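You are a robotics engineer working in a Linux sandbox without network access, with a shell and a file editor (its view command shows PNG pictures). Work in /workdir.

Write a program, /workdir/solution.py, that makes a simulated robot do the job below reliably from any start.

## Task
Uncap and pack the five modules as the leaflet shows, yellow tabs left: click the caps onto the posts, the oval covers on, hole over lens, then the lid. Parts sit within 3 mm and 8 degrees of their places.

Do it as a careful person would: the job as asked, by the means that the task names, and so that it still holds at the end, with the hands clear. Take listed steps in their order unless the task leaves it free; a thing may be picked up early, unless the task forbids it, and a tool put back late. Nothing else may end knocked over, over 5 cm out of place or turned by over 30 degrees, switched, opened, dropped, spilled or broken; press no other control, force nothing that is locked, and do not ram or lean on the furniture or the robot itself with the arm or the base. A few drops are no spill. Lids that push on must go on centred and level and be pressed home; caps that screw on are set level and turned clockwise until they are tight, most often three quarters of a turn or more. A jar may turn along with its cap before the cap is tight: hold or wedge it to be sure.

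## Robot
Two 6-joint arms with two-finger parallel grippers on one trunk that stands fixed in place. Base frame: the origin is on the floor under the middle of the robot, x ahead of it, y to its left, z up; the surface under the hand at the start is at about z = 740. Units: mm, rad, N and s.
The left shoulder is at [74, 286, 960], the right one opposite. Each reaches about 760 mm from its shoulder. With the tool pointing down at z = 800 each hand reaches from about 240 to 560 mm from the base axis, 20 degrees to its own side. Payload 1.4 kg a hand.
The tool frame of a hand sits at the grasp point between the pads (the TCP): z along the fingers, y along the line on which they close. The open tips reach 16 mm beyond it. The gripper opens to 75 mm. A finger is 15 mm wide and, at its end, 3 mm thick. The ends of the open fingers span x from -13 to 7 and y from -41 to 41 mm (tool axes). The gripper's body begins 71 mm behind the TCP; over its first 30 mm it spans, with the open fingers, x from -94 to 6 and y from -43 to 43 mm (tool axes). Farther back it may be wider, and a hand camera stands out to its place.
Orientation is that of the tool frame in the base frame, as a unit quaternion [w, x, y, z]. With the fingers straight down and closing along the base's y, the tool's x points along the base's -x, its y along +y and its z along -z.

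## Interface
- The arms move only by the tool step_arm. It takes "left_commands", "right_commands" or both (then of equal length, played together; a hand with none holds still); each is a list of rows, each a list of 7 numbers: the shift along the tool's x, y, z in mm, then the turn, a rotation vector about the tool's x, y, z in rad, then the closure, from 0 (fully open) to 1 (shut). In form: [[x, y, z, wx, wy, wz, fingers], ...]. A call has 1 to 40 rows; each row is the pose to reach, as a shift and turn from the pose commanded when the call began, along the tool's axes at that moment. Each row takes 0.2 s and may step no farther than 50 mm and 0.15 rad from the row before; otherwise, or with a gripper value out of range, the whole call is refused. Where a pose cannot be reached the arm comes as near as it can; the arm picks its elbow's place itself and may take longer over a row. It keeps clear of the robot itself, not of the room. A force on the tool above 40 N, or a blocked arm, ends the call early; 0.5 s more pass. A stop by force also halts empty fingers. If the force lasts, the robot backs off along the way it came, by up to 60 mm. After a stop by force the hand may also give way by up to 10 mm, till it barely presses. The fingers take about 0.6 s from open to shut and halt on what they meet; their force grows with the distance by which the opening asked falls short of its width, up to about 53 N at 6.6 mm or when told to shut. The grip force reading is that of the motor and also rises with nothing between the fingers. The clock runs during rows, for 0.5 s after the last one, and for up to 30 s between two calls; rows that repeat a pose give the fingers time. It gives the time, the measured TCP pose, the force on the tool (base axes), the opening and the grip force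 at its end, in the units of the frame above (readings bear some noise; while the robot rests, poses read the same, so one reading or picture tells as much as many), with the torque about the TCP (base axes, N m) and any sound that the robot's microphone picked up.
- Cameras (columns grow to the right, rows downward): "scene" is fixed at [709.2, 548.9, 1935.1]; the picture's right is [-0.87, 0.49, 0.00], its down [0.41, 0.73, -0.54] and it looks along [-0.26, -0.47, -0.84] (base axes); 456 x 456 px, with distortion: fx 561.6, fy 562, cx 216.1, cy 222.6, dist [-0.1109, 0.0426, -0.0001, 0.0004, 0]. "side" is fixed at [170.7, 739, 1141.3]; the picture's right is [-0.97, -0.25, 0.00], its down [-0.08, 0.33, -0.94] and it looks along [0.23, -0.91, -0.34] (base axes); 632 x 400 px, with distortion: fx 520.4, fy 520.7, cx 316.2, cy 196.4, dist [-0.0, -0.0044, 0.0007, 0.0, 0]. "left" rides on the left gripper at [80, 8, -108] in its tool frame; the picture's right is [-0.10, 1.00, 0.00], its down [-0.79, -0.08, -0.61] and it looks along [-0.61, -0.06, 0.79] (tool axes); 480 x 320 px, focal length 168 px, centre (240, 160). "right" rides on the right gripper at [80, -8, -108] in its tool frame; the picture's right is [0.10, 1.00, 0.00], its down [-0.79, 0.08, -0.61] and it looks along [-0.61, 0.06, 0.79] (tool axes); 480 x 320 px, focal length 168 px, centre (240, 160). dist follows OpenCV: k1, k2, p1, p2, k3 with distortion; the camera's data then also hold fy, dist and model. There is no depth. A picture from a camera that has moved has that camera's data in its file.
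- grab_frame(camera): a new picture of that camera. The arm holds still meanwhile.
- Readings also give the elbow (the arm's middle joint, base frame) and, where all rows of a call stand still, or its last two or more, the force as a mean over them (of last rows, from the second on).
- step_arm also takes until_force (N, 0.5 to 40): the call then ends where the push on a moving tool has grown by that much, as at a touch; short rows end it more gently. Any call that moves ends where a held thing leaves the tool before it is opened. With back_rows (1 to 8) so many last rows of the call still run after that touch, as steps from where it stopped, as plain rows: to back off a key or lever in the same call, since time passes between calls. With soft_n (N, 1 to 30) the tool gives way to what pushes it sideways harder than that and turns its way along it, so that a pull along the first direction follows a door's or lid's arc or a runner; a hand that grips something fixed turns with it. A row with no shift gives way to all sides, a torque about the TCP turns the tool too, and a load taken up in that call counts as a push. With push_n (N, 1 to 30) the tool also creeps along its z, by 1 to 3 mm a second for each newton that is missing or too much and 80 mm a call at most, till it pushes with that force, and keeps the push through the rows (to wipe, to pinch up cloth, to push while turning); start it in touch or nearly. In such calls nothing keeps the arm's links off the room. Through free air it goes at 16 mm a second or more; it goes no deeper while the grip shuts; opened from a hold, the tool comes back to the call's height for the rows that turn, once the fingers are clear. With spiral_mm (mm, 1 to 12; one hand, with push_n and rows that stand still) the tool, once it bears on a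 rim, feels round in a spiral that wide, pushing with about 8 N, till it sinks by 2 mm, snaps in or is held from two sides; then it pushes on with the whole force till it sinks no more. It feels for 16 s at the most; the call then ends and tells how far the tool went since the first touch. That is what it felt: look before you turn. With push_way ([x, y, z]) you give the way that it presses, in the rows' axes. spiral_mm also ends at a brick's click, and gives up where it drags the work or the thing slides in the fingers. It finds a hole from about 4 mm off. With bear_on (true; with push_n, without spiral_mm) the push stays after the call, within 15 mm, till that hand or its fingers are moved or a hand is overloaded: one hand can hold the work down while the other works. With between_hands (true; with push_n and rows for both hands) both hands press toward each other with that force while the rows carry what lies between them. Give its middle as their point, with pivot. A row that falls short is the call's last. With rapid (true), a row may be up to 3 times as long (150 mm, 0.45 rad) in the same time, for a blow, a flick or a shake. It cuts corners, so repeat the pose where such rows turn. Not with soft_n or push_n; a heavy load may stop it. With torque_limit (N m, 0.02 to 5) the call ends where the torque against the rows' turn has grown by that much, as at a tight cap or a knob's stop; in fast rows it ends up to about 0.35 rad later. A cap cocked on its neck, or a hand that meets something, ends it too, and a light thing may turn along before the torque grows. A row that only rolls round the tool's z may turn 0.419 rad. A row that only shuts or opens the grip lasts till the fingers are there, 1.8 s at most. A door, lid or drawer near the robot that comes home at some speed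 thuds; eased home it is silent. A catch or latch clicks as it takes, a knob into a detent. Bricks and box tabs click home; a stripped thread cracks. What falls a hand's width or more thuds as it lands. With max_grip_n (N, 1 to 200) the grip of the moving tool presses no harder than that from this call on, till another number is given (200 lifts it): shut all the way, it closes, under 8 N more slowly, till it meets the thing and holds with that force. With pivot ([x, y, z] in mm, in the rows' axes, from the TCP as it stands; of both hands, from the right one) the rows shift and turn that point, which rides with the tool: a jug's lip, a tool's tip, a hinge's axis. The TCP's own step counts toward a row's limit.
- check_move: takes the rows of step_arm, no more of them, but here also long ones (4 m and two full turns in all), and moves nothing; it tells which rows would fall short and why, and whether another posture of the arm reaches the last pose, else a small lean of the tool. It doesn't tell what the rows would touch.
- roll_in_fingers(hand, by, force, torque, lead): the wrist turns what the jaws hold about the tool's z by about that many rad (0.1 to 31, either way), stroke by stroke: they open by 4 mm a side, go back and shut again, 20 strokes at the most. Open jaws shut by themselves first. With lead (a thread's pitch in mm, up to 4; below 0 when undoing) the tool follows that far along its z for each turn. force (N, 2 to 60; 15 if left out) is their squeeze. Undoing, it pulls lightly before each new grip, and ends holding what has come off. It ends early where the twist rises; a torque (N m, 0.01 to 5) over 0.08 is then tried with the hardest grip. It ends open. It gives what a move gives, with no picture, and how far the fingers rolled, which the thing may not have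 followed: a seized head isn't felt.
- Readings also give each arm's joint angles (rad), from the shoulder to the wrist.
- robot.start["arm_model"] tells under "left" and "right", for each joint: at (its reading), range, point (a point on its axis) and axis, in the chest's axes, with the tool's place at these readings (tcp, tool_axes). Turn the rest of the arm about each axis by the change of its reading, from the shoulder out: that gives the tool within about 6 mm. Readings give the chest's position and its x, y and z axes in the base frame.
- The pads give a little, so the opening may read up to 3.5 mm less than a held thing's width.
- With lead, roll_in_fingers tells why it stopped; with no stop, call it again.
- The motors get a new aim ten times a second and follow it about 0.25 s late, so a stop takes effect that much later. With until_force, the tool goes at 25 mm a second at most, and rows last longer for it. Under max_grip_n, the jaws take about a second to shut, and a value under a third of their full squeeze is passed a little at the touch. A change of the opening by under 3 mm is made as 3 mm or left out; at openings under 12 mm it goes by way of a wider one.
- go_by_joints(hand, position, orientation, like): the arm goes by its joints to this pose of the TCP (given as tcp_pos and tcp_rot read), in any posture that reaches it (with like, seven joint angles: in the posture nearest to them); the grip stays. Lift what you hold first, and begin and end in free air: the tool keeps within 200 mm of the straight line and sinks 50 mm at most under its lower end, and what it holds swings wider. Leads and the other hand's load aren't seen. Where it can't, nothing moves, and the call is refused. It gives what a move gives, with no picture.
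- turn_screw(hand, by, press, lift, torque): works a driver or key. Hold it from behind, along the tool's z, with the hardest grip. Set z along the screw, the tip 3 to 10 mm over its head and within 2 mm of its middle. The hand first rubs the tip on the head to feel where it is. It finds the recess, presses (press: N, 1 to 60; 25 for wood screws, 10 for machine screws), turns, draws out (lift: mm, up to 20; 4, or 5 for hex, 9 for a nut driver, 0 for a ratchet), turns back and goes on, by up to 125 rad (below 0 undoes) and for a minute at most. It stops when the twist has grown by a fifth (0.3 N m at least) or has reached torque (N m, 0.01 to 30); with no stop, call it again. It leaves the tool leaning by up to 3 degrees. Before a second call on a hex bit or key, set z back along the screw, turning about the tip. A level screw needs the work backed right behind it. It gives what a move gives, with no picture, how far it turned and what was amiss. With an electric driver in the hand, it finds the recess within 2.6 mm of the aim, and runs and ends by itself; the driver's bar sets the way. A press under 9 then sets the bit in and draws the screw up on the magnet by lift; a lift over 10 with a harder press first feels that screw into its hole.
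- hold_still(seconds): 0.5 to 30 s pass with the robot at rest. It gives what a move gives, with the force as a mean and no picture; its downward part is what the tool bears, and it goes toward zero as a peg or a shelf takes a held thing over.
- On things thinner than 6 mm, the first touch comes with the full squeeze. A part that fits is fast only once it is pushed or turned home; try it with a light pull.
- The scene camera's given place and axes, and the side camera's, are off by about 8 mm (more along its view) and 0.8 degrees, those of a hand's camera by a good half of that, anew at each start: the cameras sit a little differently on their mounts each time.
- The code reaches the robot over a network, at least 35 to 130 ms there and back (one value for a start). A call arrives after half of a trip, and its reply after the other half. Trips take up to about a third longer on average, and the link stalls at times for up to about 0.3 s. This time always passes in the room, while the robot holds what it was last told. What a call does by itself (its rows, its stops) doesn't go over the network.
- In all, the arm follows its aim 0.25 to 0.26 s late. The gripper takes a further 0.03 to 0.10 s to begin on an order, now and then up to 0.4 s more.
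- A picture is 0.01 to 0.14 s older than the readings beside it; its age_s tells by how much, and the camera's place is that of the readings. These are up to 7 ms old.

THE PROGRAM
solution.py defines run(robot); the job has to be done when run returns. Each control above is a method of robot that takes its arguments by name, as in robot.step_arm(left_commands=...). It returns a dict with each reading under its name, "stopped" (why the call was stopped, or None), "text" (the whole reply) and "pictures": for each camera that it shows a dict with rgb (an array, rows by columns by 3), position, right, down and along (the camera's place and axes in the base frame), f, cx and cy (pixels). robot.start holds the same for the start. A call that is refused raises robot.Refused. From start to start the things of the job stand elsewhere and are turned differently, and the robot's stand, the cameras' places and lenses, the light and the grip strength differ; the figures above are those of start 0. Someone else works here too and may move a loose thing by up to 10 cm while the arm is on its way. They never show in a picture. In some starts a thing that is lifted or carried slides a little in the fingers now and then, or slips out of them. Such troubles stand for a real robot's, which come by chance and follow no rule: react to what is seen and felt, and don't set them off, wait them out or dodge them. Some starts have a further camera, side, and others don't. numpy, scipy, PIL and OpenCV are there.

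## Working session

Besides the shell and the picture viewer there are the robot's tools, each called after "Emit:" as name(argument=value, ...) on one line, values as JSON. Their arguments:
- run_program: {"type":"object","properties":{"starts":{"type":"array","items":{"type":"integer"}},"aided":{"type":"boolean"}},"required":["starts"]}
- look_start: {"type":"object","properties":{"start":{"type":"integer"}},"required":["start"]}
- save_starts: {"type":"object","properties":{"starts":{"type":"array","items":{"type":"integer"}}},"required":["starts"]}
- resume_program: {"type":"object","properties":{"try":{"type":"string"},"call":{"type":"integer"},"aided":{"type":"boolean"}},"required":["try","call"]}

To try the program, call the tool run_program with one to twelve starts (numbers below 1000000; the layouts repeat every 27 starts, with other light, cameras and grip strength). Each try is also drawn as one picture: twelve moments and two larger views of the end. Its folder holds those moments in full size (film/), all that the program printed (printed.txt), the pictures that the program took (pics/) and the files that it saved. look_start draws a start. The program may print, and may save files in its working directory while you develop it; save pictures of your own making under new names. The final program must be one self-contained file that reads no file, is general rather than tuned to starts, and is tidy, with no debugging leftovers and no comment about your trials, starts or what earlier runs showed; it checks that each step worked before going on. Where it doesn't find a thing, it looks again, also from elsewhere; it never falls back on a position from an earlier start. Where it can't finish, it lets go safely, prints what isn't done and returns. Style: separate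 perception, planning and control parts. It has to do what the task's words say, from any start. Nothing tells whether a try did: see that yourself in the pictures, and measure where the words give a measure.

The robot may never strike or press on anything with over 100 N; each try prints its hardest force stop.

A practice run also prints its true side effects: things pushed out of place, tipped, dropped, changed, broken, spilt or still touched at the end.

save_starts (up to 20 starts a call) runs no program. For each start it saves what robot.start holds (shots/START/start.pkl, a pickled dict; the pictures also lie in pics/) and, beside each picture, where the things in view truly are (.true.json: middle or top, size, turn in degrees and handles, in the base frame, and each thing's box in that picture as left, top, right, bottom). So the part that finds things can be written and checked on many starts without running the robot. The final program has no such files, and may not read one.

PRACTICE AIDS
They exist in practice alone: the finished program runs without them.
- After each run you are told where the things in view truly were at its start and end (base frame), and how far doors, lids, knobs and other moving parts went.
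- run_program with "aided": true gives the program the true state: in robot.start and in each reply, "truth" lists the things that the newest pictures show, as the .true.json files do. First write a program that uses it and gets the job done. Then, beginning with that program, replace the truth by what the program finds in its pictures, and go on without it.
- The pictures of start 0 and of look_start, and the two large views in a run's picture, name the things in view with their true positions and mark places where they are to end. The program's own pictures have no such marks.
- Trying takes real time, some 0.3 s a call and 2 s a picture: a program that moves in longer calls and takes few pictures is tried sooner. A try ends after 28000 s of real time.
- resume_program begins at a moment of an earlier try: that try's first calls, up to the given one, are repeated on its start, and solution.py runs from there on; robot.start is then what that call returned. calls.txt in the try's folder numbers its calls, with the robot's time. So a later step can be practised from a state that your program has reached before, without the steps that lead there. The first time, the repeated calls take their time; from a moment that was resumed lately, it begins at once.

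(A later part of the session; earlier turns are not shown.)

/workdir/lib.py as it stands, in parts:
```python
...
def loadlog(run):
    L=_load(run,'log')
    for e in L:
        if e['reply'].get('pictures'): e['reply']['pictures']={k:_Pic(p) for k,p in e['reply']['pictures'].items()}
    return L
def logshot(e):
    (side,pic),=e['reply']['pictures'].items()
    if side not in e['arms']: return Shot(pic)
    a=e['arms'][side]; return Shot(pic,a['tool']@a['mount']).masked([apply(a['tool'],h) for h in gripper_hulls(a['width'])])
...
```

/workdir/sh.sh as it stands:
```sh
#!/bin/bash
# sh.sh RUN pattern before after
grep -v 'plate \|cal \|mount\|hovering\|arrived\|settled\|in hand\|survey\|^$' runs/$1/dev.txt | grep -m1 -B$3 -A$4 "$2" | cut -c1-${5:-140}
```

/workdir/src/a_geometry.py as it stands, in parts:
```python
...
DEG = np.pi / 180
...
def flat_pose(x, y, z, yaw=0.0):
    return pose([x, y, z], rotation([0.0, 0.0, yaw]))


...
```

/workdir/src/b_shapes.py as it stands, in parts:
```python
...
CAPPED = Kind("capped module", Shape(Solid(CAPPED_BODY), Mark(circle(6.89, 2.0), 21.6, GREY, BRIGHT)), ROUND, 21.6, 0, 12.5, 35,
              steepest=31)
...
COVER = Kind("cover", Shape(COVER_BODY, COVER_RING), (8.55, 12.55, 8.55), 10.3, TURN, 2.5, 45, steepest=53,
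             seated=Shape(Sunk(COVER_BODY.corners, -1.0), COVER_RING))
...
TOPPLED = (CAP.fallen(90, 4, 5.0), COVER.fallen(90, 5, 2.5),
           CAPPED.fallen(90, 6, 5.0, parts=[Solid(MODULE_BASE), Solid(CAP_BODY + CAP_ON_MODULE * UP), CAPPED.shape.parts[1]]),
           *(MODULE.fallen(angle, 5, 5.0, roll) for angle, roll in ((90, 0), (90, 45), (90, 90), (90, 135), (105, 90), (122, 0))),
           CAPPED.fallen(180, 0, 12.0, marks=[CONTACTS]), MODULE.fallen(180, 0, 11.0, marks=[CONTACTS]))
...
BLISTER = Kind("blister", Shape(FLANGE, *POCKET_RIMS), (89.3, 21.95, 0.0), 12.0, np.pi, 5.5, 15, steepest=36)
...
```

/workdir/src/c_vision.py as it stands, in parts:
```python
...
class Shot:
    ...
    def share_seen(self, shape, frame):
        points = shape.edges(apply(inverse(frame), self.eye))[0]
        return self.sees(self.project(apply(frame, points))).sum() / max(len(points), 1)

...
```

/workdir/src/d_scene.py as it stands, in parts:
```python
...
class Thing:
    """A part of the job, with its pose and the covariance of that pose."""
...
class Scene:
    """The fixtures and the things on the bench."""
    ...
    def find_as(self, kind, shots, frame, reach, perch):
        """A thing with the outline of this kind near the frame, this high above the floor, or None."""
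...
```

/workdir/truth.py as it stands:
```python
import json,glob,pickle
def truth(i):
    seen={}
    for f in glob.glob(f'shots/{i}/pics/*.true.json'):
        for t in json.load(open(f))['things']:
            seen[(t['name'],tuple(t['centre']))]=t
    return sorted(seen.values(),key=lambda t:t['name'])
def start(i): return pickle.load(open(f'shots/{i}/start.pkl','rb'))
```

```bash
cd /workdir && cat lib.py | head -70; ls runs | tail -50 | tr '\n' ' '; grep -n "cover" runs/045_start2/dev.txt | head -12
```

```text
import glob,pickle
for _f in sorted(glob.glob('/workdir/src/[a-y]_*.py')): exec(compile(open(_f).read(),_f,'exec'))
np.set_printoptions(precision=2,suppress=True,linewidth=170)
from truth import *; from mont import mont
class _Pic(dict):
    def __getitem__(s,k):
        v=dict.__getitem__(s,k)
        return cv2.imdecode(np.frombuffer(v,np.uint8),1) if isinstance(v,bytes) else v
def _load(run,name):
    p=sorted(glob.glob(f'/workdir/runs/{run}/{name}.pk?')+glob.glob(f'/workdir/runs/{run}*/{name}.pk?'),key=len)[0]; f=open(p,'rb')
    if p.endswith('l'): return pickle.load(f)
    out=[]
    try:
        while 1: out.append(pickle.load(f))
    except (EOFError,pickle.UnpicklingError): return out
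def loadlog(run):
    L=_load(run,'log')
    for e in L:
        if e['reply'].get('pictures'): e['reply']['pictures']={k:_Pic(p) for k,p in e['reply']['pictures'].items()}
    return L
def logshot(e):
    (side,pic),=e['reply']['pictures'].items()
    if side not in e['arms']: return Shot(pic)
    a=e['arms'][side]; return Shot(pic,a['tool']@a['mount']).masked([apply(a['tool'],h) for h in gripper_hulls(a['width'])])
def crop(shot,centre,half=40,s=5,shapes=(),gamma=1.0):
    c=np.round(centre).astype(int); hx,hy=(half,half) if np.isscalar(half) else half
    im=cv2.getRectSubPix(shot.rgb,(2*hx+1,2*hy+1),(float(c[0]),float(c[1])))
    im=cv2.resize(255*(im/255)**gamma,None,fx=s,fy=s,interpolation=cv2.INTER_CUBIC).clip(0,255).astype(np.uint8)[...,::-1].copy()
    for k,(shape,T) in enumerate(shapes):
        P,t,_,_=shape.edges(apply(inverse(T),shot.eye)); uv=shot.edge_pixels(T,P,t)[0]
        for u in uv[shot.sees(uv)]: cv2.circle(im,tuple((((u-c+[hx,hy]+.5)*s-.5)*16).clip(-1e5,1e5).astype(int)),16,[(0,255,0),(255,0,255),(255,255,0)][k%3],-1,cv2.LINE_AA,4)
    return im
def shape_ba(make,p,ps,views,iters=4,reach=(3,2,1.5,1.5),faint=5,verbose=True):
    """views: list of [shot,pose,spread,expected]"""
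    p=np.array(p,float); p0=p.copy(); ps=np.array(ps,float)
    for it in range(iters):
        sh0=make(p); shs=[make(p+1e-3*np.eye(len(p))[k]) for k in range(len(p))]
        H=np.diag(1/ps**2); g=(p-p0)/ps**2; allr=[]; shares=[]
        for v in views:
            shot,T,sp,ex=v[:4]; f=fit_shape(shot,sh0,T,sp,ex,reaches=(reach[min(it,len(reach)-1)],1.5),faintest=faint); v[1]=T=f.pose; shares.append(f.share)
            eye=apply(inverse(T),shot.eye); P,t,ch,po=sh0.edges(eye); uv,n,_=shot.edge_pixels(T,P,t); seen=shot.sees(uv)
            off=np.zeros(len(uv)); h=np.zeros(len(uv))
            for k in np.unique(ch[seen]):
                m=seen&(ch==k); off[m],h[m]=find_edges(shot.channels[k],uv[m],n[m],reach[min(it,len(reach)-1)],po[m])
            w=(h>faint)*np.minimum(1,h/(3*faint))/(1+(off/.8)**2)**2/.4**2
            Js=[]
            for s in shs:
                Q=s.edges(eye)[0]; d=((shot.project(apply(T,Q))-uv)*n).sum(1)/1e-3 if len(Q)==len(P) else np.zeros(len(P)); Js.append(np.where(abs(d)<20,d,0))
            Js=np.array(Js).T
            Jp=np.array([((shot.project(apply(T@step_pose(1e-4*e),P))-uv)*n).sum(1)/1e-4 for e in np.eye(6)]).T
            A=Jp.T@(Jp*w[:,None])+np.diag(1/np.square(sp)); B=Js.T@(Jp*w[:,None]); gp=Jp.T@(w*-off)+pose_step(inverse(ex)@T)/np.square(sp)
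            H=H+Js.T@(Js*w[:,None])-B@np.linalg.solve(A,B.T); g=g+Js.T@(w*-off)-B@np.linalg.solve(A,gp); allr.append(off[h>faint])
        p=p-np.linalg.solve(H,g)
        if verbose and it in(0,iters-1): print(it,p,'mad %.2f share %.2f'%(1.48*np.median(abs(np.concatenate(allr))),np.mean(shares)))
    if verbose: print('  sd',np.sqrt(np.diag(np.linalg.inv(H))))
    return p
def show_views(views,shape,n=24,half=30,s=4,cols=6,gamma=.6,out='v/a.png',step=1):
    mont([crop(v[0],v[0].project(apply(v[1],shape.corners.mean(0))),half,s,[(shape,v[1])],gamma) for v in views[::step][:n]],cols,out)
def last_pics(run,n=6,cols=2,s=1.5,skip=0,box=None,gamma=1.,out='v/a.png'):
    P=[e for e in loadlog(run) if e['name']=='grab_frame']; P=P[len(P)-n-skip:len(P)-skip]; ims=[]
    for e in P:
        (k,p),=e['reply']['pictures'].items(); im=p['rgb'][...,::-1]
        if box and k in('left','right'): im=im[box[1]:box[3],box[0]:box[2]]; f=s
        else: f=s*((box[2]-box[0]) if box else 480)/im.shape[1]
        ims.append(cv2.resize((255*(im/255.)**gamma).astype(np.uint8),None,fx=f,fy=f,interpolation=cv2.INTER_CUBIC))
    mont(ims,cols,out,['%d %s'%(e['n'],e['args']['camera']) for e in P])
def hand_shots(run,skip=16):
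    return [(e,logshot(e)) for e in [e for e in loadlog(run) if e['name']=='grab_frame' and e['args']['camera'] in('left','right')][skip:]]
def tpose(t): return flat_pose(*t['centre'][:2],t['foot_top_z'][0],t['yaw']*DEG)
def vis(sh,shape,T):
044_start14 044_start15 044_start16 044_start2 044_start20 044_start9 045_start0 045_start1 045_start11 045_start12 045_start14 045_start16 045_start2 045_start8 046_start277 046_start280 046_start281 046_start283 046_start284 046_start294 047_start281 048_start277 048_start281 048_start283 048_start284 048_start292 048_start294 049_start543 049_start544 049_start545 049_start546 049_start547 049_start549 049_start550 049_start553 050_start549 051_start549 052_start555 052_start557 052_start558 052_start559 052_start560 052_start561 052_start562 052_start563 053_start557 054_start1083 054_start1085 054_start1089 054_start1097 24:   found cover [0.56 0.13 0.58 0.6  0.37 0.59] of 46
31:    59 survey cover [ 493.9 -327.7  748.1] yaw 4 err [-0.1  1.3  0.2] yaw -0.4 front 0.44
32:    59 survey cover [ 453.2 -404.7  748. ] yaw 171 err [-0.8 -0.7  0.2] yaw 0.9 front 0.58
33:    59 survey cover [ 546.1 -309.4  748.1] yaw 70 err [0.1 0.6 0.2] yaw -0.6 front 0.56
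34:    59 survey cover [ 509.3 -180.1  740.2] yaw -46 err [0.3 1.9 0.3] yaw 1.4 front 0.36
35:    59 survey cover [ 352.1 -340.1  741.1] yaw 53 err [ 0.1 -0.1 -0.8] yaw 0.1 front 0.52
45:    94 survey cover [ 493.8 -325.3  748.1] yaw 3 err [-0.2  3.7  0.3] yaw -0.7 front 0.44
46:    94 survey cover [ 454.8 -398.1  748.2] yaw 170 err [0.8 5.9 0.4] yaw -0.3 front 0.58
47:    94 survey cover [ 545.6 -307.2  748.5] yaw 70 err [-0.4  2.8  0.6] yaw -1.1 front 0.56
48:    94 survey cover [ 508.  -182.3  739.5] yaw -47 err [-1.  -0.3 -0.3] yaw 0.4 front 0.36
49:    94 survey cover [ 351.3 -336.   742.2] yaw 53 err [-0.7  4.   0.3] yaw -0.4 front 0.52
52:  plan cover right cost 4.0 final False lean 0 askew 0 open 24.1 None
```

```bash
cd /workdir && cat > x1.py <<'EOF'
from lib import *
L=loadlog('045_start2'); sc=Scene(); sc.plate=flat_pose(480,0,740)
T=[t for e in L[:60] for t in e['reply'].get('truth',[]) if t['name'].startswith('blister strip')][-1]
sc.things=[Thing(BLISTER,flat_pose(*T['centre'][:2],740,T['yaw']*DEG))]
fr=flat_pose(352,-340,741)
for e in L[40:125]:
    if e['name']=='grab_frame' and e['args']['camera']=='right':
        sh=logshot(e)
        if sh.share_seen(CAPPED.shape,fr)>.9 and np.linalg.norm(sh.eye-fr[:3,3])<300:
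            out=[]
            for k in (COVER,TOPPLED[1],CAPPED):
                for p in (0,11):
                    t=sc.find_as(k,[sh],fr,12,p); out.append(t and round(float(t.score),2))
            print(e['n'],'%d'%np.linalg.norm(sh.eye-fr[:3,3]),out)
EOF
python x1.py
```

```text
53 270 [0.33, 0.25, None, None, None, None]
55 271 [0.43, 0.27, None, None, None, None]
82 240 [0.37, 0.2, None, None, None, None]
84 257 [0.36, None, None, None, None, None]
96 208 [0.41, 0.15, 0.13, 0.14, None, None]
98 173 [0.18, None, None, None, None, None]
116 221 [None, None, 0.15, 0.16, None, None]
118 218 [0.26, None, 0.14, None, None, None]
120 221 [None, None, 0.17, 0.16, None, None]
122 219 [0.32, 0.2, None, 0.16, None, None]
124 190 [None, None, None, None, None, None]
```

Emit:
run_program(starts=[564,565,566,567,568,569,575,579], aided=true)

```text
start 564: the program ran to its end; ended at 2342 s after 1471 calls; force stops 0; side effects: none; picture: runs/055_start564/film.png
truly, at the start (base frame, mm): blister strip middle [310.0, -299.0, 746.0], turned -86.0 degrees; sample module middle [412.0, 304.0, 758.0], turned -71.0 degrees; sample module middle [379.0, 205.0, 758.0], turned -166.0 degrees; sample module middle [338.0, 271.0, 758.0], turned 4.0 degrees; sample module middle [295.0, 338.0, 758.0], turned -126.0 degrees; sample module middle [261.0, 236.0, 758.0], turned 54.0 degrees; round transport cap middle [412.0, 304.0, 765.0], turned -71.0 degrees; oval face cover middle [406.0, -262.0, 753.0], turned 169.0 degrees; round transport cap middle [379.0, 205.0, 765.0], turned -166.0 degrees; oval face cover middle [461.0, -327.0, 753.0], turned 99.0 degrees; round transport cap middle [338.0, 271.0, 765.0], turned 4.0 degrees; oval face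 cover middle [616.0, -304.0, 745.0], turned 54.0 degrees; round transport cap middle [295.0, 338.0, 765.0], turned -126.0 degrees; oval face cover middle [477.0, -455.0, 745.0], turned 40.0 degrees; round transport cap middle [261.0, 236.0, 765.0], turned 54.0 degrees; oval face cover middle [475.0, -400.0, 753.0], turned 17.0 degrees
truly, at the end (base frame, mm): blister strip middle [345.0, -20.0, 756.0], turned -90.0 degrees; sample module middle [346.0, -87.0, 761.0], turned -97.0 degrees; sample module middle [345.0, 13.0, 761.0], turned -89.0 degrees; sample module middle [345.0, -20.0, 761.0], turned -95.0 degrees; sample module middle [344.0, -55.0, 761.0], turned -93.0 degrees; sample module middle [346.0, 47.0, 761.0], turned -92.0 degrees; round transport cap middle [420.0, 25.0, 767.0], turned 176.0 degrees; oval face cover middle [345.0, -20.0, 768.0], turned -91.0 degrees; round transport cap middle [420.0, -65.0, 767.0], turned 42.0 degrees; oval face cover middle [346.0, -87.0, 768.0], turned -93.0 degrees; round transport cap middle [420.0, -20.0, 767.0], turned -132.0 degrees; oval face cover middle [346.0, 47.0, 768.0], turned -90.0 degrees; round transport cap middle [420.0, 70.0, 767.0], turned 134.0 degrees; oval face cover middle [345.0, 13.0, 768.0], turned -89.0 degrees; round transport cap middle [420.0, -110.0, 767.0], turned -164.0 degrees; oval face cover middle [344.0, -55.0, 768.0], turned -90.0 degrees
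All five modules are packed.
calls 1471 cpu 184

start 565: the program ran to its end; ended at 3422 s after 1676 calls; force stops 0; side effects: none; picture: runs/055_start565/film.png
truly, at the start (base frame, mm): blister strip middle [358.0, -377.0, 746.0], turned 93.0 degrees; sample module middle [441.0, 274.0, 758.0], turned -49.0 degrees; sample module middle [449.0, 169.0, 758.0], turned -144.0 degrees; sample module middle [385.0, 215.0, 758.0], turned 26.0 degrees; sample module middle [320.0, 260.0, 758.0], turned -104.0 degrees; sample module middle [328.0, 153.0, 758.0], turned 76.0 degrees; round transport cap middle [441.0, 274.0, 765.0], turned -49.0 degrees; oval face cover middle [461.0, -321.0, 753.0], turned -65.0 degrees; round transport cap middle [449.0, 169.0, 765.0], turned -144.0 degrees; oval face cover middle [584.0, -323.0, 745.0], turned 23.0 degrees; round transport cap middle [385.0, 215.0, 765.0], turned 26.0 degrees; oval face cover middle [715.0, -389.0, 745.0], turned -169.0 degrees; round transport cap middle [320.0, 260.0, 765.0], turned -104.0 degrees; oval face cover middle [487.0, -451.0, 753.0], turned 152.0 degrees; round transport cap middle [328.0, 153.0, 765.0], turned 76.0 degrees; oval face cover middle [676.0, -457.0, 745.0], turned -16.0 degrees
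truly, at the end (base frame, mm): blister strip middle [394.0, -120.0, 756.0], turned -90.0 degrees; sample module middle [393.0, -87.0, 761.0], turned -94.0 degrees; sample module middle [393.0, -53.0, 761.0], turned -90.0 degrees; sample module middle [393.0, -187.0, 761.0], turned -96.0 degrees; sample module middle [396.0, -154.0, 761.0], turned -100.0 degrees; sample module middle [393.0, -121.0, 761.0], turned -91.0 degrees; round transport cap middle [470.0, -210.0, 767.0], turned -15.0 degrees; oval face cover middle [393.0, -121.0, 768.0], turned -90.0 degrees; round transport cap middle [470.0, -30.0, 767.0], turned -60.0 degrees; oval face cover middle [393.0, -187.0, 768.0], turned -90.0 degrees; round transport cap middle [470.0, -75.0, 767.0], turned -180.0 degrees; oval face cover middle [809.0, -424.0, 745.0], turned -17.0 degrees; round transport cap middle [470.0, -120.0, 767.0], turned 149.0 degrees; oval face cover middle [393.0, -87.0, 768.0], turned -92.0 degrees; round transport cap middle [470.0, -165.0, 767.0], turned 45.0 degrees; oval face cover middle [393.0, -53.0, 768.0], turned -91.0 degrees
Not done: 1 covers on the modules, the lid on the blister
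calls 1676 cpu 488

start 566: the program ran to its end; ended at 2621 s after 1798 calls; force stops 0; side effects: none; picture: runs/055_start566/film.png
truly, at the start (base frame, mm): blister strip middle [391.0, -351.0, 746.0], turned 89.0 degrees; sample module middle [521.0, 364.0, 758.0], turned -49.0 degrees; sample module middle [528.0, 259.0, 758.0], turned -144.0 degrees; sample module middle [465.0, 305.0, 758.0], turned 26.0 degrees; sample module middle [400.0, 351.0, 758.0], turned -104.0 degrees; sample module middle [406.0, 244.0, 758.0], turned 76.0 degrees; round transport cap middle [521.0, 364.0, 765.0], turned -49.0 degrees; oval face cover middle [637.0, -179.0, 745.0], turned 71.0 degrees; round transport cap middle [528.0, 259.0, 765.0], turned -144.0 degrees; oval face cover middle [578.0, -252.0, 753.0], turned 165.0 degrees; round transport cap middle [465.0, 305.0, 765.0], turned 26.0 degrees; oval face cover middle [655.0, -336.0, 745.0], turned 14.0 degrees; round transport cap middle [400.0, 351.0, 765.0], turned -104.0 degrees; oval face cover middle [518.0, -345.0, 753.0], turned -110.0 degrees; round transport cap middle [406.0, 244.0, 765.0], turned 76.0 degrees; oval face cover middle [646.0, -268.0, 745.0], turned -94.0 degrees
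truly, at the end (base frame, mm): blister strip middle [446.0, 31.0, 756.0], turned -90.0 degrees; sample module middle [445.0, 97.0, 761.0], turned -95.0 degrees; sample module middle [445.0, 30.0, 761.0], turned -89.0 degrees; sample module middle [444.0, -38.0, 761.0], turned -90.0 degrees; sample module middle [444.0, -4.0, 761.0], turned -93.0 degrees; sample module middle [445.0, 64.0, 761.0], turned -90.0 degrees; round transport cap middle [520.0, 75.0, 767.0], turned 149.0 degrees; oval face cover middle [445.0, 97.0, 768.0], turned -93.0 degrees; round transport cap middle [520.0, 30.0, 767.0], turned 40.0 degrees; oval face cover middle [444.0, -38.0, 768.0], turned -88.0 degrees; round transport cap middle [520.0, 120.0, 767.0], turned -94.0 degrees; oval face cover middle [445.0, 64.0, 768.0], turned -92.0 degrees; round transport cap middle [520.0, -15.0, 767.0], turned 48.0 degrees; oval face cover middle [445.0, -4.0, 768.0], turned -92.0 degrees; round transport cap middle [520.0, -60.0, 767.0], turned -30.0 degrees; oval face cover middle [445.0, 30.0, 768.0], turned -89.0 degrees
All five modules are packed.
calls 1798 cpu 185

start 567: the program ran to its end; ended at 2219 s after 1264 calls; force stops 0; side effects: none; picture: runs/055_start567/film.png
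truly, at the start (base frame, mm): blister strip middle [306.0, -141.0, 746.0], turned -94.0 degrees; sample module middle [430.0, 254.0, 758.0], turned -49.0 degrees; sample module middle [436.0, 149.0, 758.0], turned -144.0 degrees; sample module middle [373.0, 195.0, 758.0], turned 26.0 degrees; sample module middle [308.0, 241.0, 758.0], turned -104.0 degrees; sample module middle [315.0, 134.0, 758.0], turned 76.0 degrees; round transport cap middle [430.0, 254.0, 765.0], turned -49.0 degrees; oval face cover middle [667.0, -348.0, 745.0], turned 122.0 degrees; round transport cap middle [436.0, 149.0, 765.0], turned -144.0 degrees; oval face cover middle [463.0, -329.0, 753.0], turned 175.0 degrees; round transport cap middle [373.0, 195.0, 765.0], turned 26.0 degrees; oval face cover middle [510.0, -434.0, 753.0], turned 150.0 degrees; round transport cap middle [308.0, 241.0, 765.0], turned -104.0 degrees; oval face cover middle [389.0, -461.0, 745.0], turned 115.0 degrees; round transport cap middle [315.0, 134.0, 765.0], turned 76.0 degrees; oval face cover middle [472.0, -480.0, 753.0], turned -41.0 degrees
truly, at the end (base frame, mm): blister strip middle [395.0, -119.0, 756.0], turned -90.0 degrees; sample module middle [394.0, -87.0, 761.0], turned -88.0 degrees; sample module middle [396.0, -52.0, 761.0], turned -92.0 degrees; sample module middle [396.0, -119.0, 761.0], turned -95.0 degrees; sample module middle [394.0, -187.0, 761.0], turned -93.0 degrees; sample module middle [394.0, -153.0, 761.0], turned -94.0 degrees; round transport cap middle [470.0, -210.0, 767.0], turned 15.0 degrees; oval face cover middle [396.0, -52.0, 768.0], turned -91.0 degrees; round transport cap middle [470.0, -30.0, 767.0], turned -85.0 degrees; oval face cover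 middle [394.0, -153.0, 768.0], turned -93.0 degrees; round transport cap middle [470.0, -75.0, 767.0], turned -119.0 degrees; oval face cover middle [394.0, -87.0, 768.0], turned -89.0 degrees; round transport cap middle [470.0, -165.0, 767.0], turned 135.0 degrees; oval face cover middle [396.0, -119.0, 768.0], turned -92.0 degrees; round transport cap middle [470.0, -120.0, 767.0], turned -65.0 degrees; oval face cover middle [394.0, -187.0, 768.0], turned -91.0 degrees
All five modules are packed.
calls 1264 cpu 200

start 568: the program ran to its end; ended at 2189 s after 1268 calls; force stops 0; side effects: none; picture: runs/055_start568/film.png
truly, at the start (base frame, mm): blister strip middle [355.0, -409.0, 746.0], turned -92.0 degrees; sample module middle [396.0, 211.0, 758.0], turned -52.0 degrees; sample module middle [397.0, 106.0, 758.0], turned -147.0 degrees; sample module middle [337.0, 155.0, 758.0], turned 23.0 degrees; sample module middle [274.0, 204.0, 758.0], turned -107.0 degrees; sample module middle [275.0, 97.0, 758.0], turned 73.0 degrees; round transport cap middle [396.0, 211.0, 765.0], turned -52.0 degrees; oval face cover middle [470.0, -269.0, 745.0], turned 114.0 degrees; round transport cap middle [397.0, 106.0, 765.0], turned -147.0 degrees; oval face cover middle [449.0, -337.0, 753.0], turned 119.0 degrees; round transport cap middle [337.0, 155.0, 765.0], turned 23.0 degrees; oval face cover middle [496.0, -380.0, 753.0], turned 165.0 degrees; round transport cap middle [274.0, 204.0, 765.0], turned -107.0 degrees; oval face cover middle [430.0, -404.0, 753.0], turned -1.0 degrees; round transport cap middle [275.0, 97.0, 765.0], turned 73.0 degrees; oval face cover middle [692.0, -410.0, 745.0], turned 45.0 degrees
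truly, at the end (base frame, mm): blister strip middle [395.0, -120.0, 756.0], turned 90.0 degrees; sample module middle [394.0, -121.0, 761.0], turned -89.0 degrees; sample module middle [394.0, -86.0, 761.0], turned -90.0 degrees; sample module middle [394.0, -187.0, 761.0], turned -90.0 degrees; sample module middle [394.0, -153.0, 761.0], turned -91.0 degrees; sample module middle [394.0, -52.0, 761.0], turned -86.0 degrees; round transport cap middle [470.0, -75.0, 767.0], turned -14.0 degrees; oval face cover middle [394.0, -86.0, 768.0], turned -87.0 degrees; round transport cap middle [470.0, -210.0, 767.0], turned -142.0 degrees; oval face cover middle [394.0, -153.0, 768.0], turned -90.0 degrees; round transport cap middle [470.0, -30.0, 767.0], turned -131.0 degrees; oval face cover middle [394.0, -187.0, 768.0], turned -90.0 degrees; round transport cap middle [470.0, -120.0, 767.0], turned 135.0 degrees; oval face cover middle [394.0, -121.0, 768.0], turned -91.0 degrees; round transport cap middle [470.0, -165.0, 767.0], turned 72.0 degrees; oval face cover middle [394.0, -52.0, 768.0], turned -86.0 degrees
All five modules are packed.
calls 1268 cpu 186

start 569: the program ran to its end; ended at 2795 s after 1592 calls; force stops 0; side effects: none; picture: runs/055_start569/film.png
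truly, at the start (base frame, mm): blister strip middle [353.0, -274.0, 746.0], turned -90.0 degrees; sample module middle [539.0, 374.0, 758.0], turned -53.0 degrees; sample module middle [538.0, 269.0, 758.0], turned -148.0 degrees; sample module middle [479.0, 319.0, 758.0], turned 22.0 degrees; sample module middle [417.0, 369.0, 758.0], turned -108.0 degrees; sample module middle [416.0, 262.0, 758.0], turned 72.0 degrees; round transport cap middle [539.0, 374.0, 765.0], turned -53.0 degrees; oval face cover middle [509.0, -182.0, 745.0], turned -47.0 degrees; round transport cap middle [538.0, 269.0, 765.0], turned -148.0 degrees; oval face cover middle [494.0, -329.0, 753.0], turned 4.0 degrees; round transport cap middle [479.0, 319.0, 765.0], turned 22.0 degrees; oval face cover middle [546.0, -310.0, 753.0], turned 71.0 degrees; round transport cap middle [417.0, 369.0, 765.0], turned -108.0 degrees; oval face cover middle [454.0, -404.0, 753.0], turned 170.0 degrees; round transport cap middle [416.0, 262.0, 765.0], turned 72.0 degrees; oval face cover middle [352.0, -340.0, 747.0], turned 53.0 degrees
truly, at the end (base frame, mm): blister strip middle [396.0, -21.0, 756.0], turned -90.0 degrees; sample module middle [396.0, 14.0, 761.0], turned -87.0 degrees; sample module middle [395.0, 47.0, 761.0], turned -90.0 degrees; sample module middle [394.0, -21.0, 761.0], turned -89.0 degrees; sample module middle [395.0, -88.0, 761.0], turned -92.0 degrees; sample module middle [394.0, -55.0, 761.0], turned -90.0 degrees; round transport cap middle [470.0, -65.0, 767.0], turned -61.0 degrees; oval face cover middle [395.0, -21.0, 768.0], turned -90.0 degrees; round transport cap middle [470.0, -110.0, 767.0], turned -138.0 degrees; oval face cover middle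 [396.0, 14.0, 768.0], turned -90.0 degrees; round transport cap middle [470.0, -20.0, 767.0], turned 93.0 degrees; oval face cover middle [395.0, 47.0, 768.0], turned -91.0 degrees; round transport cap middle [470.0, 25.0, 767.0], turned 123.0 degrees; oval face cover middle [394.0, -55.0, 768.0], turned -90.0 degrees; round transport cap middle [470.0, 70.0, 767.0], turned 134.0 degrees; oval face cover middle [395.0, -88.0, 768.0], turned -90.0 degrees
All five modules are packed.
calls 1592 cpu 550

start 575: the program ran to its end; ended at 5437 s after 2525 calls; force stops 0; side effects: strip module on the floor; strip module on the floor; picture: runs/055_start575/film.png
truly, at the start (base frame, mm): blister strip middle [430.0, -126.0, 746.0], turned 87.0 degrees; sample module middle [545.0, 411.0, 758.0], turned -55.0 degrees; sample module middle [542.0, 306.0, 758.0], turned -150.0 degrees; sample module middle [483.0, 357.0, 758.0], turned 20.0 degrees; sample module middle [423.0, 409.0, 758.0], turned -110.0 degrees; sample module middle [420.0, 302.0, 758.0], turned 70.0 degrees; round transport cap middle [545.0, 411.0, 765.0], turned -55.0 degrees; oval face cover middle [704.0, -36.0, 745.0], turned 78.0 degrees; round transport cap middle [542.0, 306.0, 765.0], turned -150.0 degrees; oval face cover middle [548.0, -216.0, 753.0], turned -3.0 degrees; round transport cap middle [483.0, 357.0, 765.0], turned 20.0 degrees; oval face cover middle [668.0, -91.0, 745.0], turned 96.0 degrees; round transport cap middle [423.0, 409.0, 765.0], turned -110.0 degrees; oval face cover middle [580.0, -262.0, 753.0], turned 25.0 degrees; round transport cap middle [420.0, 302.0, 765.0], turned 70.0 degrees; oval face cover middle [595.0, -303.0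, 753.0], turned -87.0 degrees
truly, at the end (base frame, mm): blister strip middle [495.0, 80.0, 756.0], turned 90.0 degrees; sample module middle [239.0, 267.0, 10.0], turned 159.0 degrees; sample module middle [494.0, 80.0, 761.0], turned -89.0 degrees; sample module middle [274.0, -3.0, 10.0], turned -2.0 degrees; sample module middle [494.0, 47.0, 761.0], turned -87.0 degrees; sample module middle [494.0, 115.0, 761.0], turned -92.0 degrees; round transport cap middle [570.0, 35.0, 767.0], turned 151.0 degrees; oval face cover middle [494.0, 47.0, 768.0], turned -88.0 degrees; round transport cap middle [570.0, -10.0, 767.0], turned 16.0 degrees; oval face cover middle [494.0, 80.0, 768.0], turned -88.0 degrees; round transport cap middle [570.0, 80.0, 767.0], turned -129.0 degrees; oval face cover middle [494.0, 115.0, 768.0], turned -91.0 degrees; round transport cap middle [570.0, 170.0, 767.0], turned -20.0 degrees; oval face cover middle [413.0, 200.0, 745.0], turned -20.0 degrees; round transport cap middle [570.0, 125.0, 767.0], turned -46.0 degrees; oval face cover middle [413.0, 140.0, 745.0], turned -1.0 degrees
Not done: 2 modules in the pockets, 2 covers on the modules, the lid on the blister
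calls 2525 cpu 4508

start 579: the program ran to its end; ended at 1963 s after 1204 calls; force stops 0; side effects: none; picture: runs/055_start579/film.png
truly, at the start (base frame, mm): blister strip middle [308.0, -263.0, 746.0], turned 77.0 degrees; sample module middle [432.0, 474.0, 758.0], turned -41.0 degrees; sample module middle [454.0, 372.0, 758.0], turned -136.0 degrees; sample module middle [385.0, 408.0, 758.0], turned 34.0 degrees; sample module middle [314.0, 443.0, 758.0], turned -96.0 degrees; sample module middle [337.0, 338.0, 758.0], turned 84.0 degrees; round transport cap middle [432.0, 474.0, 765.0], turned -41.0 degrees; oval face cover middle [479.0, -121.0, 753.0], turned -133.0 degrees; round transport cap middle [454.0, 372.0, 765.0], turned -136.0 degrees; oval face cover middle [453.0, -255.0, 753.0], turned 12.0 degrees; round transport cap middle [385.0, 408.0, 765.0], turned 34.0 degrees; oval face cover middle [514.0, -223.0, 753.0], turned -89.0 degrees; round transport cap middle [314.0, 443.0, 765.0], turned -96.0 degrees; oval face cover middle [414.0, -371.0, 745.0], turned 79.0 degrees; round transport cap middle [337.0, 338.0, 765.0], turned 84.0 degrees; oval face cover middle [505.0, -385.0, 745.0], turned 165.0 degrees
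truly, at the end (base frame, mm): blister strip middle [395.0, 79.0, 756.0], turned 90.0 degrees; sample module middle [395.0, 148.0, 761.0], turned -92.0 degrees; sample module middle [396.0, 47.0, 761.0], turned -93.0 degrees; sample module middle [396.0, 113.0, 761.0], turned -89.0 degrees; sample module middle [396.0, 12.0, 761.0], turned -89.0 degrees; sample module middle [396.0, 80.0, 761.0], turned -92.0 degrees; round transport cap middle [470.0, -10.0, 767.0], turned 17.0 degrees; oval face cover middle [396.0, 12.0, 768.0], turned -90.0 degrees; round transport cap middle [470.0, 170.0, 767.0], turned -110.0 degrees; oval face cover middle [396.0, 113.0, 768.0], turned -90.0 degrees; round transport cap middle [470.0, 35.0, 767.0], turned -95.0 degrees; oval face cover middle [396.0, 47.0, 768.0], turned -91.0 degrees; round transport cap middle [470.0, 125.0, 767.0], turned -44.0 degrees; oval face cover middle [395.0, 148.0, 768.0], turned -91.0 degrees; round transport cap middle [470.0, 80.0, 767.0], turned 151.0 degrees; oval face cover middle [397.0, 80.0, 768.0], turned -91.0 degrees
All five modules are packed.
calls 1204 cpu 131
```

```bash
cd /workdir; for r in runs/055_*; do echo $r; grep "DROP\|TROUBLE\|CRASH" $r/dev.txt | cut -c1-120 | uniq -c | head -24; done
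```

```text
runs/055_start564
      1 TROUBLE the lid is not where it was
runs/055_start565
      1 TROUBLE the fingers did not close on the cover
      1 TROUBLE the cover is not where it was
      3 TROUBLE no cover is in sight
      2 TROUBLE the lying cover is not where it was
      1 TROUBLE the left hand did not get through: None
      2 TROUBLE the lying cover is not where it was
      1 TROUBLE no cover is in sight
runs/055_start566
runs/055_start567
      1 TROUBLE no cover is in sight
      1 TROUBLE what seemed a lying cover is a cover
runs/055_start568
      1 TROUBLE what seemed a cover is a overturned cover
runs/055_start569
      1 TROUBLE the right hand does not see the capped module in the other
      1 TROUBLE no module is in sight
      1 TROUBLE the module is not in its seat
runs/055_start575
      1 TROUBLE the cap does not come off
      1 TROUBLE the module is not where it was
      2 TROUBLE no module is in sight
      1 TROUBLE the module is not where it was
      2 TROUBLE the fingers did not close on the lying module
      1 TROUBLE the left hand did not get through: stopped in row 4 (left hand): the held thing left the tool; the commanded pos
      1 TROUBLE the lying module slipped out of the fingers
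      4 TROUBLE no module is in sight
      1 TROUBLE the cover finds no way into its seat
      1 TROUBLE the cover has shifted in the fingers
      1 TROUBLE the module is not in its seat
runs/055_start579
```

```bash
cd /workdir && ./sh.sh 055_start575 TROUBLE 40 30 160
```

```text
checkpoint 273 cpu 67
    275 held cap [570.5 125.9 766.2] yaw -135 err [1.7 0.9 1.6] yaw 0.0 
    DIP cap [0. 0.] calls 7 [ 0.2 -0.6 -4.8 -0.8 -1.  -0. ] -4.6 
    push 8 [ 5.9 -2.8  6.6] [570.55 126.02 774.7 ] 23.4
    push 14 [-0.7  1.   8.7] [568.96 126.05 773.58] 23.4
   # 279 step_arm None ['heard: snap']
    push 19 [ 6.2 -2.8 15.8] [568.22 126.01 772.17] 23.4
    281 held cap [571.  125.7 762.1] yaw -135 err [1.  0.7 0.5] yaw 0.0 
    DOWN cap [-0.  -0.1  0.4  0.4  0.4 -0.1] 0.5 1
   # 282 step_arm None ['heard: pop']
checkpoint 283 cpu 68
    closed 24.3 expected 14.0
    closed 13.5 expected 14.0
    stands [-1.19  2.71  4.81]
    313 recognise module [412.6  81.7 741.3] yaw -42 err [ 0.6 -0.3  1.3] yaw -1.5 front 1.00
checkpoint 313 cpu 69
   # 318 step_arm None ['heard: snap']
    push 8 [ 1.4 -1.5 12.2] [568.43 126.23 785.68] 0.0
checkpoint 320 cpu 70
  plan capped module left cost 0.0 final False lean 0 askew -0 open 36.8 None
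    322 recognise capped module [540.1 305.  749.4] yaw 5 err [-1.9 -1.   1.4] yaw -0.0 
    324 sight capped module [540.  304.3 749.8] yaw 5 err [-2.  -1.8  1.8] yaw -0.0 
    326 sight capped module [540.8 304.2 750.4] yaw 5 err [-1.2 -1.8  2.4] yaw 0.0 
    top -2.4 [-1.04 -0.33 -2.4 ] [-4.  -0.1  6. ]
    closed 24.0 expected 24.8
    335 held capped module [538.  305.3 771.5] yaw 5 err [-2.  -1.8  3.5] yaw -0.0 
  meeting [380.   0. 870.] [-0.17  0.96  0.22]
    338 held capped module [379.8   0.3 864.9] yaw -98 err [ 2.  -0.2  1.2] yaw -0.0 
    taker sees [-2.82 -0.08  0.91  0.08  0.02 26.63] [0.22 0.24 2.85]
    taker sees [-2.93 -0.57  1.94  0.09  0.03 26.65] [0.2  0.26 2.68]
    touch: gap -0.6 holder moved [-0.73  0.27 -0.48] [ 0.1 -2.8 -1.6] [ 2.7  1.  -2. ]
    taker sees [-3.51  0.93  2.6   0.1   0.03 26.72] [0.2  0.11 0.3 ]
    closed 24.0 expected 24.8
    push 6 [ 1.6 -1.  -2. ] [374.53  23.9  869.63] 24.0
    push 11 [ 3.5 -3.4 -3.6] [374.13  25.97 870.26] 24.0
    push 17 [ 0.5 -4.  -4. ] [372.63  29.31 870.96] 24.0
    push 23 [ 1.8 -6.4 -3.1] [370.45  32.36 870.97] 24.0
    push 30 [ 2.7 -9.3 -3.5] [368.24  37.37 873.24] 24.0
    push 40 [  1.7 -12.6  -2.8] [365.39  42.7  875.88] 24.0
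    push 50 [  1.8 -15.6  -1.7] [362.5   48.71 878.73] 24.0
TROUBLE the cap does not come off
checkpoint 361 cpu 72
    stands [-0.53  0.52  2.88]
    373 recognise capped module [333.9  -0.6 741.9] yaw -145 err [ 1.  -0.6  1.9] yaw -0.0 
  plan capped module left cost 0.0 final False lean 0 askew -0 open 36.8 None
    375 recognise capped module [482.  353.2 749.1] yaw 10 err [-1.  -3.8  1.1] yaw -0.0 
  plan capped module left cost 0.0 final False lean 0 askew -0 open 36.8 None
    377 recognise capped module [482.4 355.5 749.8] yaw 10 err [-0.5 -1.5  1.8] yaw 0.0 
    379 sight capped module [481.8 355.5 750.3] yaw 10 err [-1.1 -1.5  2.3] yaw 0.0 
    381 sight capped module [481.5 356.  750.6] yaw 10 err [-1.5 -1.   2.6] yaw 0.0 
    top -2.2 [-1.3  -0.17 -2.14] [-0.1 -1.   6.7]
    closed 24.6 expected 24.8
    390 held capped module [480.  355.7 771.3] yaw 10 err [-2.1 -1.3  3.3] yaw 0.0 
  meeting [380.   0. 870.] [-0.17  0.96  0.22]
    393 held capped module [379.1  -1.1 865.8] yaw -20 err [ 1.5 -0.5  1.1] yaw -0.0 
    taker sees [-0.78  2.64  0.75  0.04  0.01 10.28] [0.28 0.14 2.86]
    taker sees [-1.16  2.72  1.68  0.05  0.01 10.03] [0.3  0.13 2.69]
    touch: gap -1.3 holder moved [-0.09  0.42  0.38] [ 0.4 -3.  -2.8] [ 2.7  2.1 -1.8]
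    taker sees [ 0.04  4.01  3.01  0.05  0.01 10.59] [0.21 0.12 0.3 ]
    closed 23.7 expected 24.8
    push 6 [ 3.6 -1.1 -2.3] [374.35  23.27 871.21] 24.6
    push 11 [ 3.2 -3.6 -2.1] [373.49  25.66 872.21] 24.6
    push 17 [ 2.9 -5.5 -2.5] [371.72  29.03 872.52] 24.6
   # 409 step_arm None ['heard: pop']
    push 23 [ 2.9 -6.8 -3.3] [370.94  33.47 875.22] 24.6
    413 held cap [367.4  67.1 882.5] yaw -19 err [ 1.5 -0.7  1.6] yaw -0.0 
  deliver cap 0 cost 1.0 False
    stands [-1.86  1.42  5.39]
    423 recognise cap [412.5 141.3 743.1] yaw -120 err [-0.5  0.3  2.5] yaw 0.0 
    closed 28.2 expected 15.2
    closed 27.6 expected 15.3
```

```bash
cd /workdir && grep -v 'plate \|cal \|mount\|hovering\|arrived\|settled\|in hand\|survey\|^$\|push \|taker sees' runs/055_start575/dev.txt | awk '/423 recognise cap/{f=1} f' | cut -c1-150 | head -130
```

```text
    423 recognise cap [412.5 141.3 743.1] yaw -120 err [-0.5  0.3  2.5] yaw 0.0 
    closed 28.2 expected 15.2
    closed 27.6 expected 15.3
    closed 13.5 expected 15.4
    stands [-4.31  1.15  7.76]
    stands [ 0.98 -2.03 -3.22]
   # 462 step_arm None ['heard: thud, thud']
checkpoint 464 cpu 81
  plan cap left cost 0.6 final True lean 22 askew 0 open 36.8 [571.15  80.57 761.7 ]
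    466 recognise cap [412.2 141.3 743. ] yaw -120 err [-0.8  0.3  2.4] yaw -0.0 
    468 sight cap [411.7 141.4 742.8] yaw -120 err [-1.2  0.4  2.2] yaw 0.0 
    470 sight cap [411.8 141.9 742.8] yaw -120 err [-1.1  0.9  2.2] yaw 0.0 
    closed 24.0 expected 24.8
    476 held cap [411.5 141.8 765.2] yaw -120 err [-0.4  0.7  2.6] yaw 0.0 
  deliver cap 2 cost 0.4 True
    478 held cap [569.7  79.6 788.3] yaw -135 err [0.6 1.7 0.7] yaw -0.0 
    480 held cap [572.7  80.8 775.2] yaw -135 err [-0.3  1.8  1.6] yaw -0.0 
checkpoint 480 cpu 84
    482 held cap [569.7  81.8 764.2] yaw -135 err [-0.1  1.7  1.6] yaw -0.0 
    DIP cap [0. 0.] calls 5 [ 0.1 -1.9 -6.8 -2.2 -0.2  0.2] -6.3 
   # 486 step_arm None ['heard: snap']
    488 held cap [569.9  81.2 762.1] yaw -135 err [-0.1  1.1  0.5] yaw -0.0 
    DOWN cap [ 0.5 -1.3  0.4 -0.5 -0.   0.1] 0.5 1
checkpoint 490 cpu 84
checkpoint 490 cpu 84
  plan capped module left cost 0.0 final False lean 0 askew 0 open 36.8 None
    493 recognise capped module [542.4 410.7 748.7] yaw -0 err [-2.6 -0.3  0.7] yaw -0.0 
    495 sight capped module [542.7 410.1 749.2] yaw -0 err [-2.2 -0.9  1.2] yaw -0.0 
    497 sight capped module [543.5 409.6 749.5] yaw -0 err [-1.4 -1.5  1.5] yaw -0.0 
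    top -1.3 [-0.66 -0.06 -1.26] [1.1 0.9 6.9]
    closed 24.9 expected 24.8
    512 held capped module [543.4 409.5 772.1] yaw -0 err [-1.5 -0.6  2.1] yaw 0.0 
  meeting [380.   0. 870.] [-0.17  0.96  0.22]
    515 held capped module [378.5  -1.5 865.9] yaw -129 err [ 1.8 -0.9  2.1] yaw 0.0 
    touch: gap -1.7 holder moved [ 0.24 -0.09  0.28] [-0.7 -3.7 -2.3] [ 2.2  0.4 -1.6]
    closed 24.0 expected 24.8
   # 529 step_arm None ['heard: pop']
    533 held cap [368.1  59.3 879.8] yaw -129 err [ 1.  -0.5  1.8] yaw 0.0 
  deliver cap 0 cost 1.0 False
    stands [-0.61  0.26  2.75]
    543 recognise cap [413.7 140.5 743.5] yaw -180 err [-0.3  0.5  2.9] yaw 0.0 
    closed 28.5 expected 17.0
    closed 27.9 expected 16.8
    closed 27.6 expected 16.8
    closed 13.5 expected 16.8
    stands [-2.44  0.81 10.09]
    stands [-2.25  2.41 10.52]
    stands [-2.52 -3.06 10.29]
    stranger [253. 234. 750.] None
    stranger [285. 218. 750.] None
    stands [ 0.33 -1.08 -4.54]
   # 609 step_arm None ['heard: thud, thud, thud']
checkpoint 611 cpu 92
  plan cap left cost 0.9 final True lean 30 askew 0 open 36.8 [571.26  35.58 761.7 ]
    613 recognise cap [414.5 141.3 743.4] yaw -180 err [0.5 1.3 2.8] yaw -0.0 
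    615 sight cap [413.9 141.1 743.2] yaw -180 err [-0.1  1.1  2.6] yaw -0.0 
    617 sight cap [413.9 141.2 742.8] yaw -180 err [-0.1  1.2  2.2] yaw -0.0 
    closed 23.1 expected 24.8
    624 held cap [414.4 140.7 764.3] yaw 180 err [0.4 1.5 2.7] yaw -0.0 
  deliver cap 1 cost 0.5 True
    626 held cap [569.7  35.6 786.8] yaw -165 err [0.7 1.5 0.2] yaw 0.0 
    628 held cap [571.8  34.6 774.7] yaw -165 err [0.8 2.5 1.1] yaw -0.0 
checkpoint 628 cpu 95
    630 held cap [569.9  36.6 765.4] yaw -165 err [1.  2.5 0.8] yaw 0.0 
    DIP cap [0. 0.] calls 5 [ 1.1 -1.3 -5.6 -1.  -0.4  0.3] -5.3 
   # 633 step_arm None ['heard: snap']
    635 held cap [570.7  37.3 762. ] yaw -165 err [0.7 2.2 0.4] yaw -0.0 
    DOWN cap [ 0.1 -1.8  0.3 -0.9  0.2  0.3] 0.5 1
checkpoint 637 cpu 95
checkpoint 637 cpu 95
  plan capped module left cost 0.0 final False lean 0 askew -0 open 36.8 None
    640 recognise capped module [333.4   0.4 741.3] yaw -145 err [0.5 0.4 1.3] yaw -0.0 
    642 sight capped module [334.7  -0.2 742.3] yaw -145 err [ 1.8 -0.2  2.3] yaw 0.0 
    644 sight capped module [334.8  -0.2 742.5] yaw -145 err [ 1.9 -0.2  2.5] yaw -0.0 
    top -1.6 [ 0.9  -0.31 -1.6 ] [-0.2  0.4  7.4]
    closed 24.3 expected 24.8
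    655 held capped module [336.7  -2.1 765.1] yaw -145 err [ 2.8 -0.   2.1] yaw 0.0 
  meeting [340.   0. 870.] [-0.17  0.96  0.22]
    658 held capped module [339.3  -0.  868. ] yaw -20 err [ 1.6 -0.4  2.2] yaw 0.0 
    touch: gap -1.5 holder moved [1.06 1.36 0.08] [ 0.4 -2.7 -3.1] [ 1.5  1.2 -1.6]
    closed 24.0 expected 24.8
   # 674 step_arm None ['heard: pop']
    678 held cap [326.4  69.9 881. ] yaw -17 err [ 1.4 -0.9  2.1] yaw 0.0 
  deliver cap 0 cost 1.0 False
    stands [0.51 1.06 2.48]
    688 recognise cap [355.    1.1 742.4] yaw -140 err [ 1.  -0.9  1.8] yaw -0.0 
    closed 13.8 expected 15.1
    stands [-2.19  0.96  2.49]
    715 recognise module [491.9 297.5 748.6] yaw 177 err [-2.1 -1.5  0.6] yaw 3.2 front 1.00
checkpoint 715 cpu 100
  plan cap right cost 0.9 final True lean 30 askew -0 open 36.8 [571.36  -9.42 761.7 ]
    719 recognise cap [354.6   2.2 742.2] yaw -140 err [0.5 0.2 1.6] yaw 0.0 
    721 sight cap [354.8   2.4 740.6] yaw -140 err [ 0.8  0.4 -0. ] yaw -0.0 
    723 sight cap [354.4   2.8 740.8] yaw -140 err [0.4 0.8 0.2] yaw 0.0 
    closed 23.4 expected 24.8
    727 held cap [353.2   2.4 762.4] yaw -140 err [0.3 0.5 0.8] yaw 0.0 
  deliver cap 0 cost 0.6 True
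    729 held cap [570.1 -10.2 785.3] yaw 166 err [-1.8 -0.2  1.7] yaw -0.0 
    731 held cap [573.9  -9.9 776.8] yaw 165 err [-1.  -0.9  2.2] yaw -0.0 
    734 held cap [572.2  -8.6 774.9] yaw 165 err [-1.7 -0.6  1.3] yaw -0.0 
checkpoint 734 cpu 102
    736 held cap [571.2  -8.9 771.8] yaw 165 err [-1.7 -1.   1.2] yaw -0.0 
    DIP cap [0. 0.] calls 8 [ 0.3 -0.4  0.8 -0.  -1.   0.3] 1.0 
   # 739 step_arm stopped in row 4 (right hand): the arm was blocked; the commanded pose is now the measured one ['stops so far: 1', 'stopped in row 4
   # 740 go_by_joints None ['stops so far: 1']
   # 741 go_by_joints None ['stops so far: 1']
   # 742 step_arm None ['stops so far: 1']
    743 held cap [580.6  -5.6 769.4] yaw 165 err [-1.5 -0.6  0.8] yaw -0.0 
    DOWN cap [-7.9 -6.1  7.7 -0.6  1.  -0.3] 8.0 0
   # 744 step_arm None ['stops so far: 1']
    745 held cap [580.   -6.1 776.9] yaw 165 err [-1.  -1.1  1.3] yaw -0.0 
   # 746 step_arm None ['stops so far: 1']
    747 held cap [571.8  -8.  775.4] yaw 165 err [-1.1 -1.   0.8] yaw -0.0 
   # 748 step_arm None ['stops so far: 1']
   # 749 step_arm None ['stops so far: 1']
   # 750 step_arm None ['stops so far: 1']
    751 held cap [571.9  -8.2 775.6] yaw 165 err [-0.9 -1.1  1. ] yaw 0.0 
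checkpoint 751 cpu 103
   # 752 step_arm None ['stops so far: 1']
    753 held cap [570.1  -9.8 768.4] yaw 165 err [-0.4 -0.7  0.8] yaw 0.0 
    DIP cap [0. 0.] calls 9 [ 1.1  0.7 -2.6  2.4 -4.2  0.3] -1.7 
   # 754 step_arm None ['stops so far: 1']
   # 755 step_arm None ['stops so far: 1']
   # 756 step_arm None ['stops so far: 1']
   # 757 step_arm None ['heard: snap', 'stops so far: 1']
   # 758 step_arm None ['stops so far: 1']
    759 held cap [569.3 -10.2 761.9] yaw 165 err [-0.7 -0.2  0.3] yaw 0.0 
    DOWN cap [ 1.8  1.3  0.2 -0.1 -0.1 -0.1] 0.2 1
   # 760 step_arm None ['stops so far: 1']
   # 761 step_arm None ['stops so far: 1']
```

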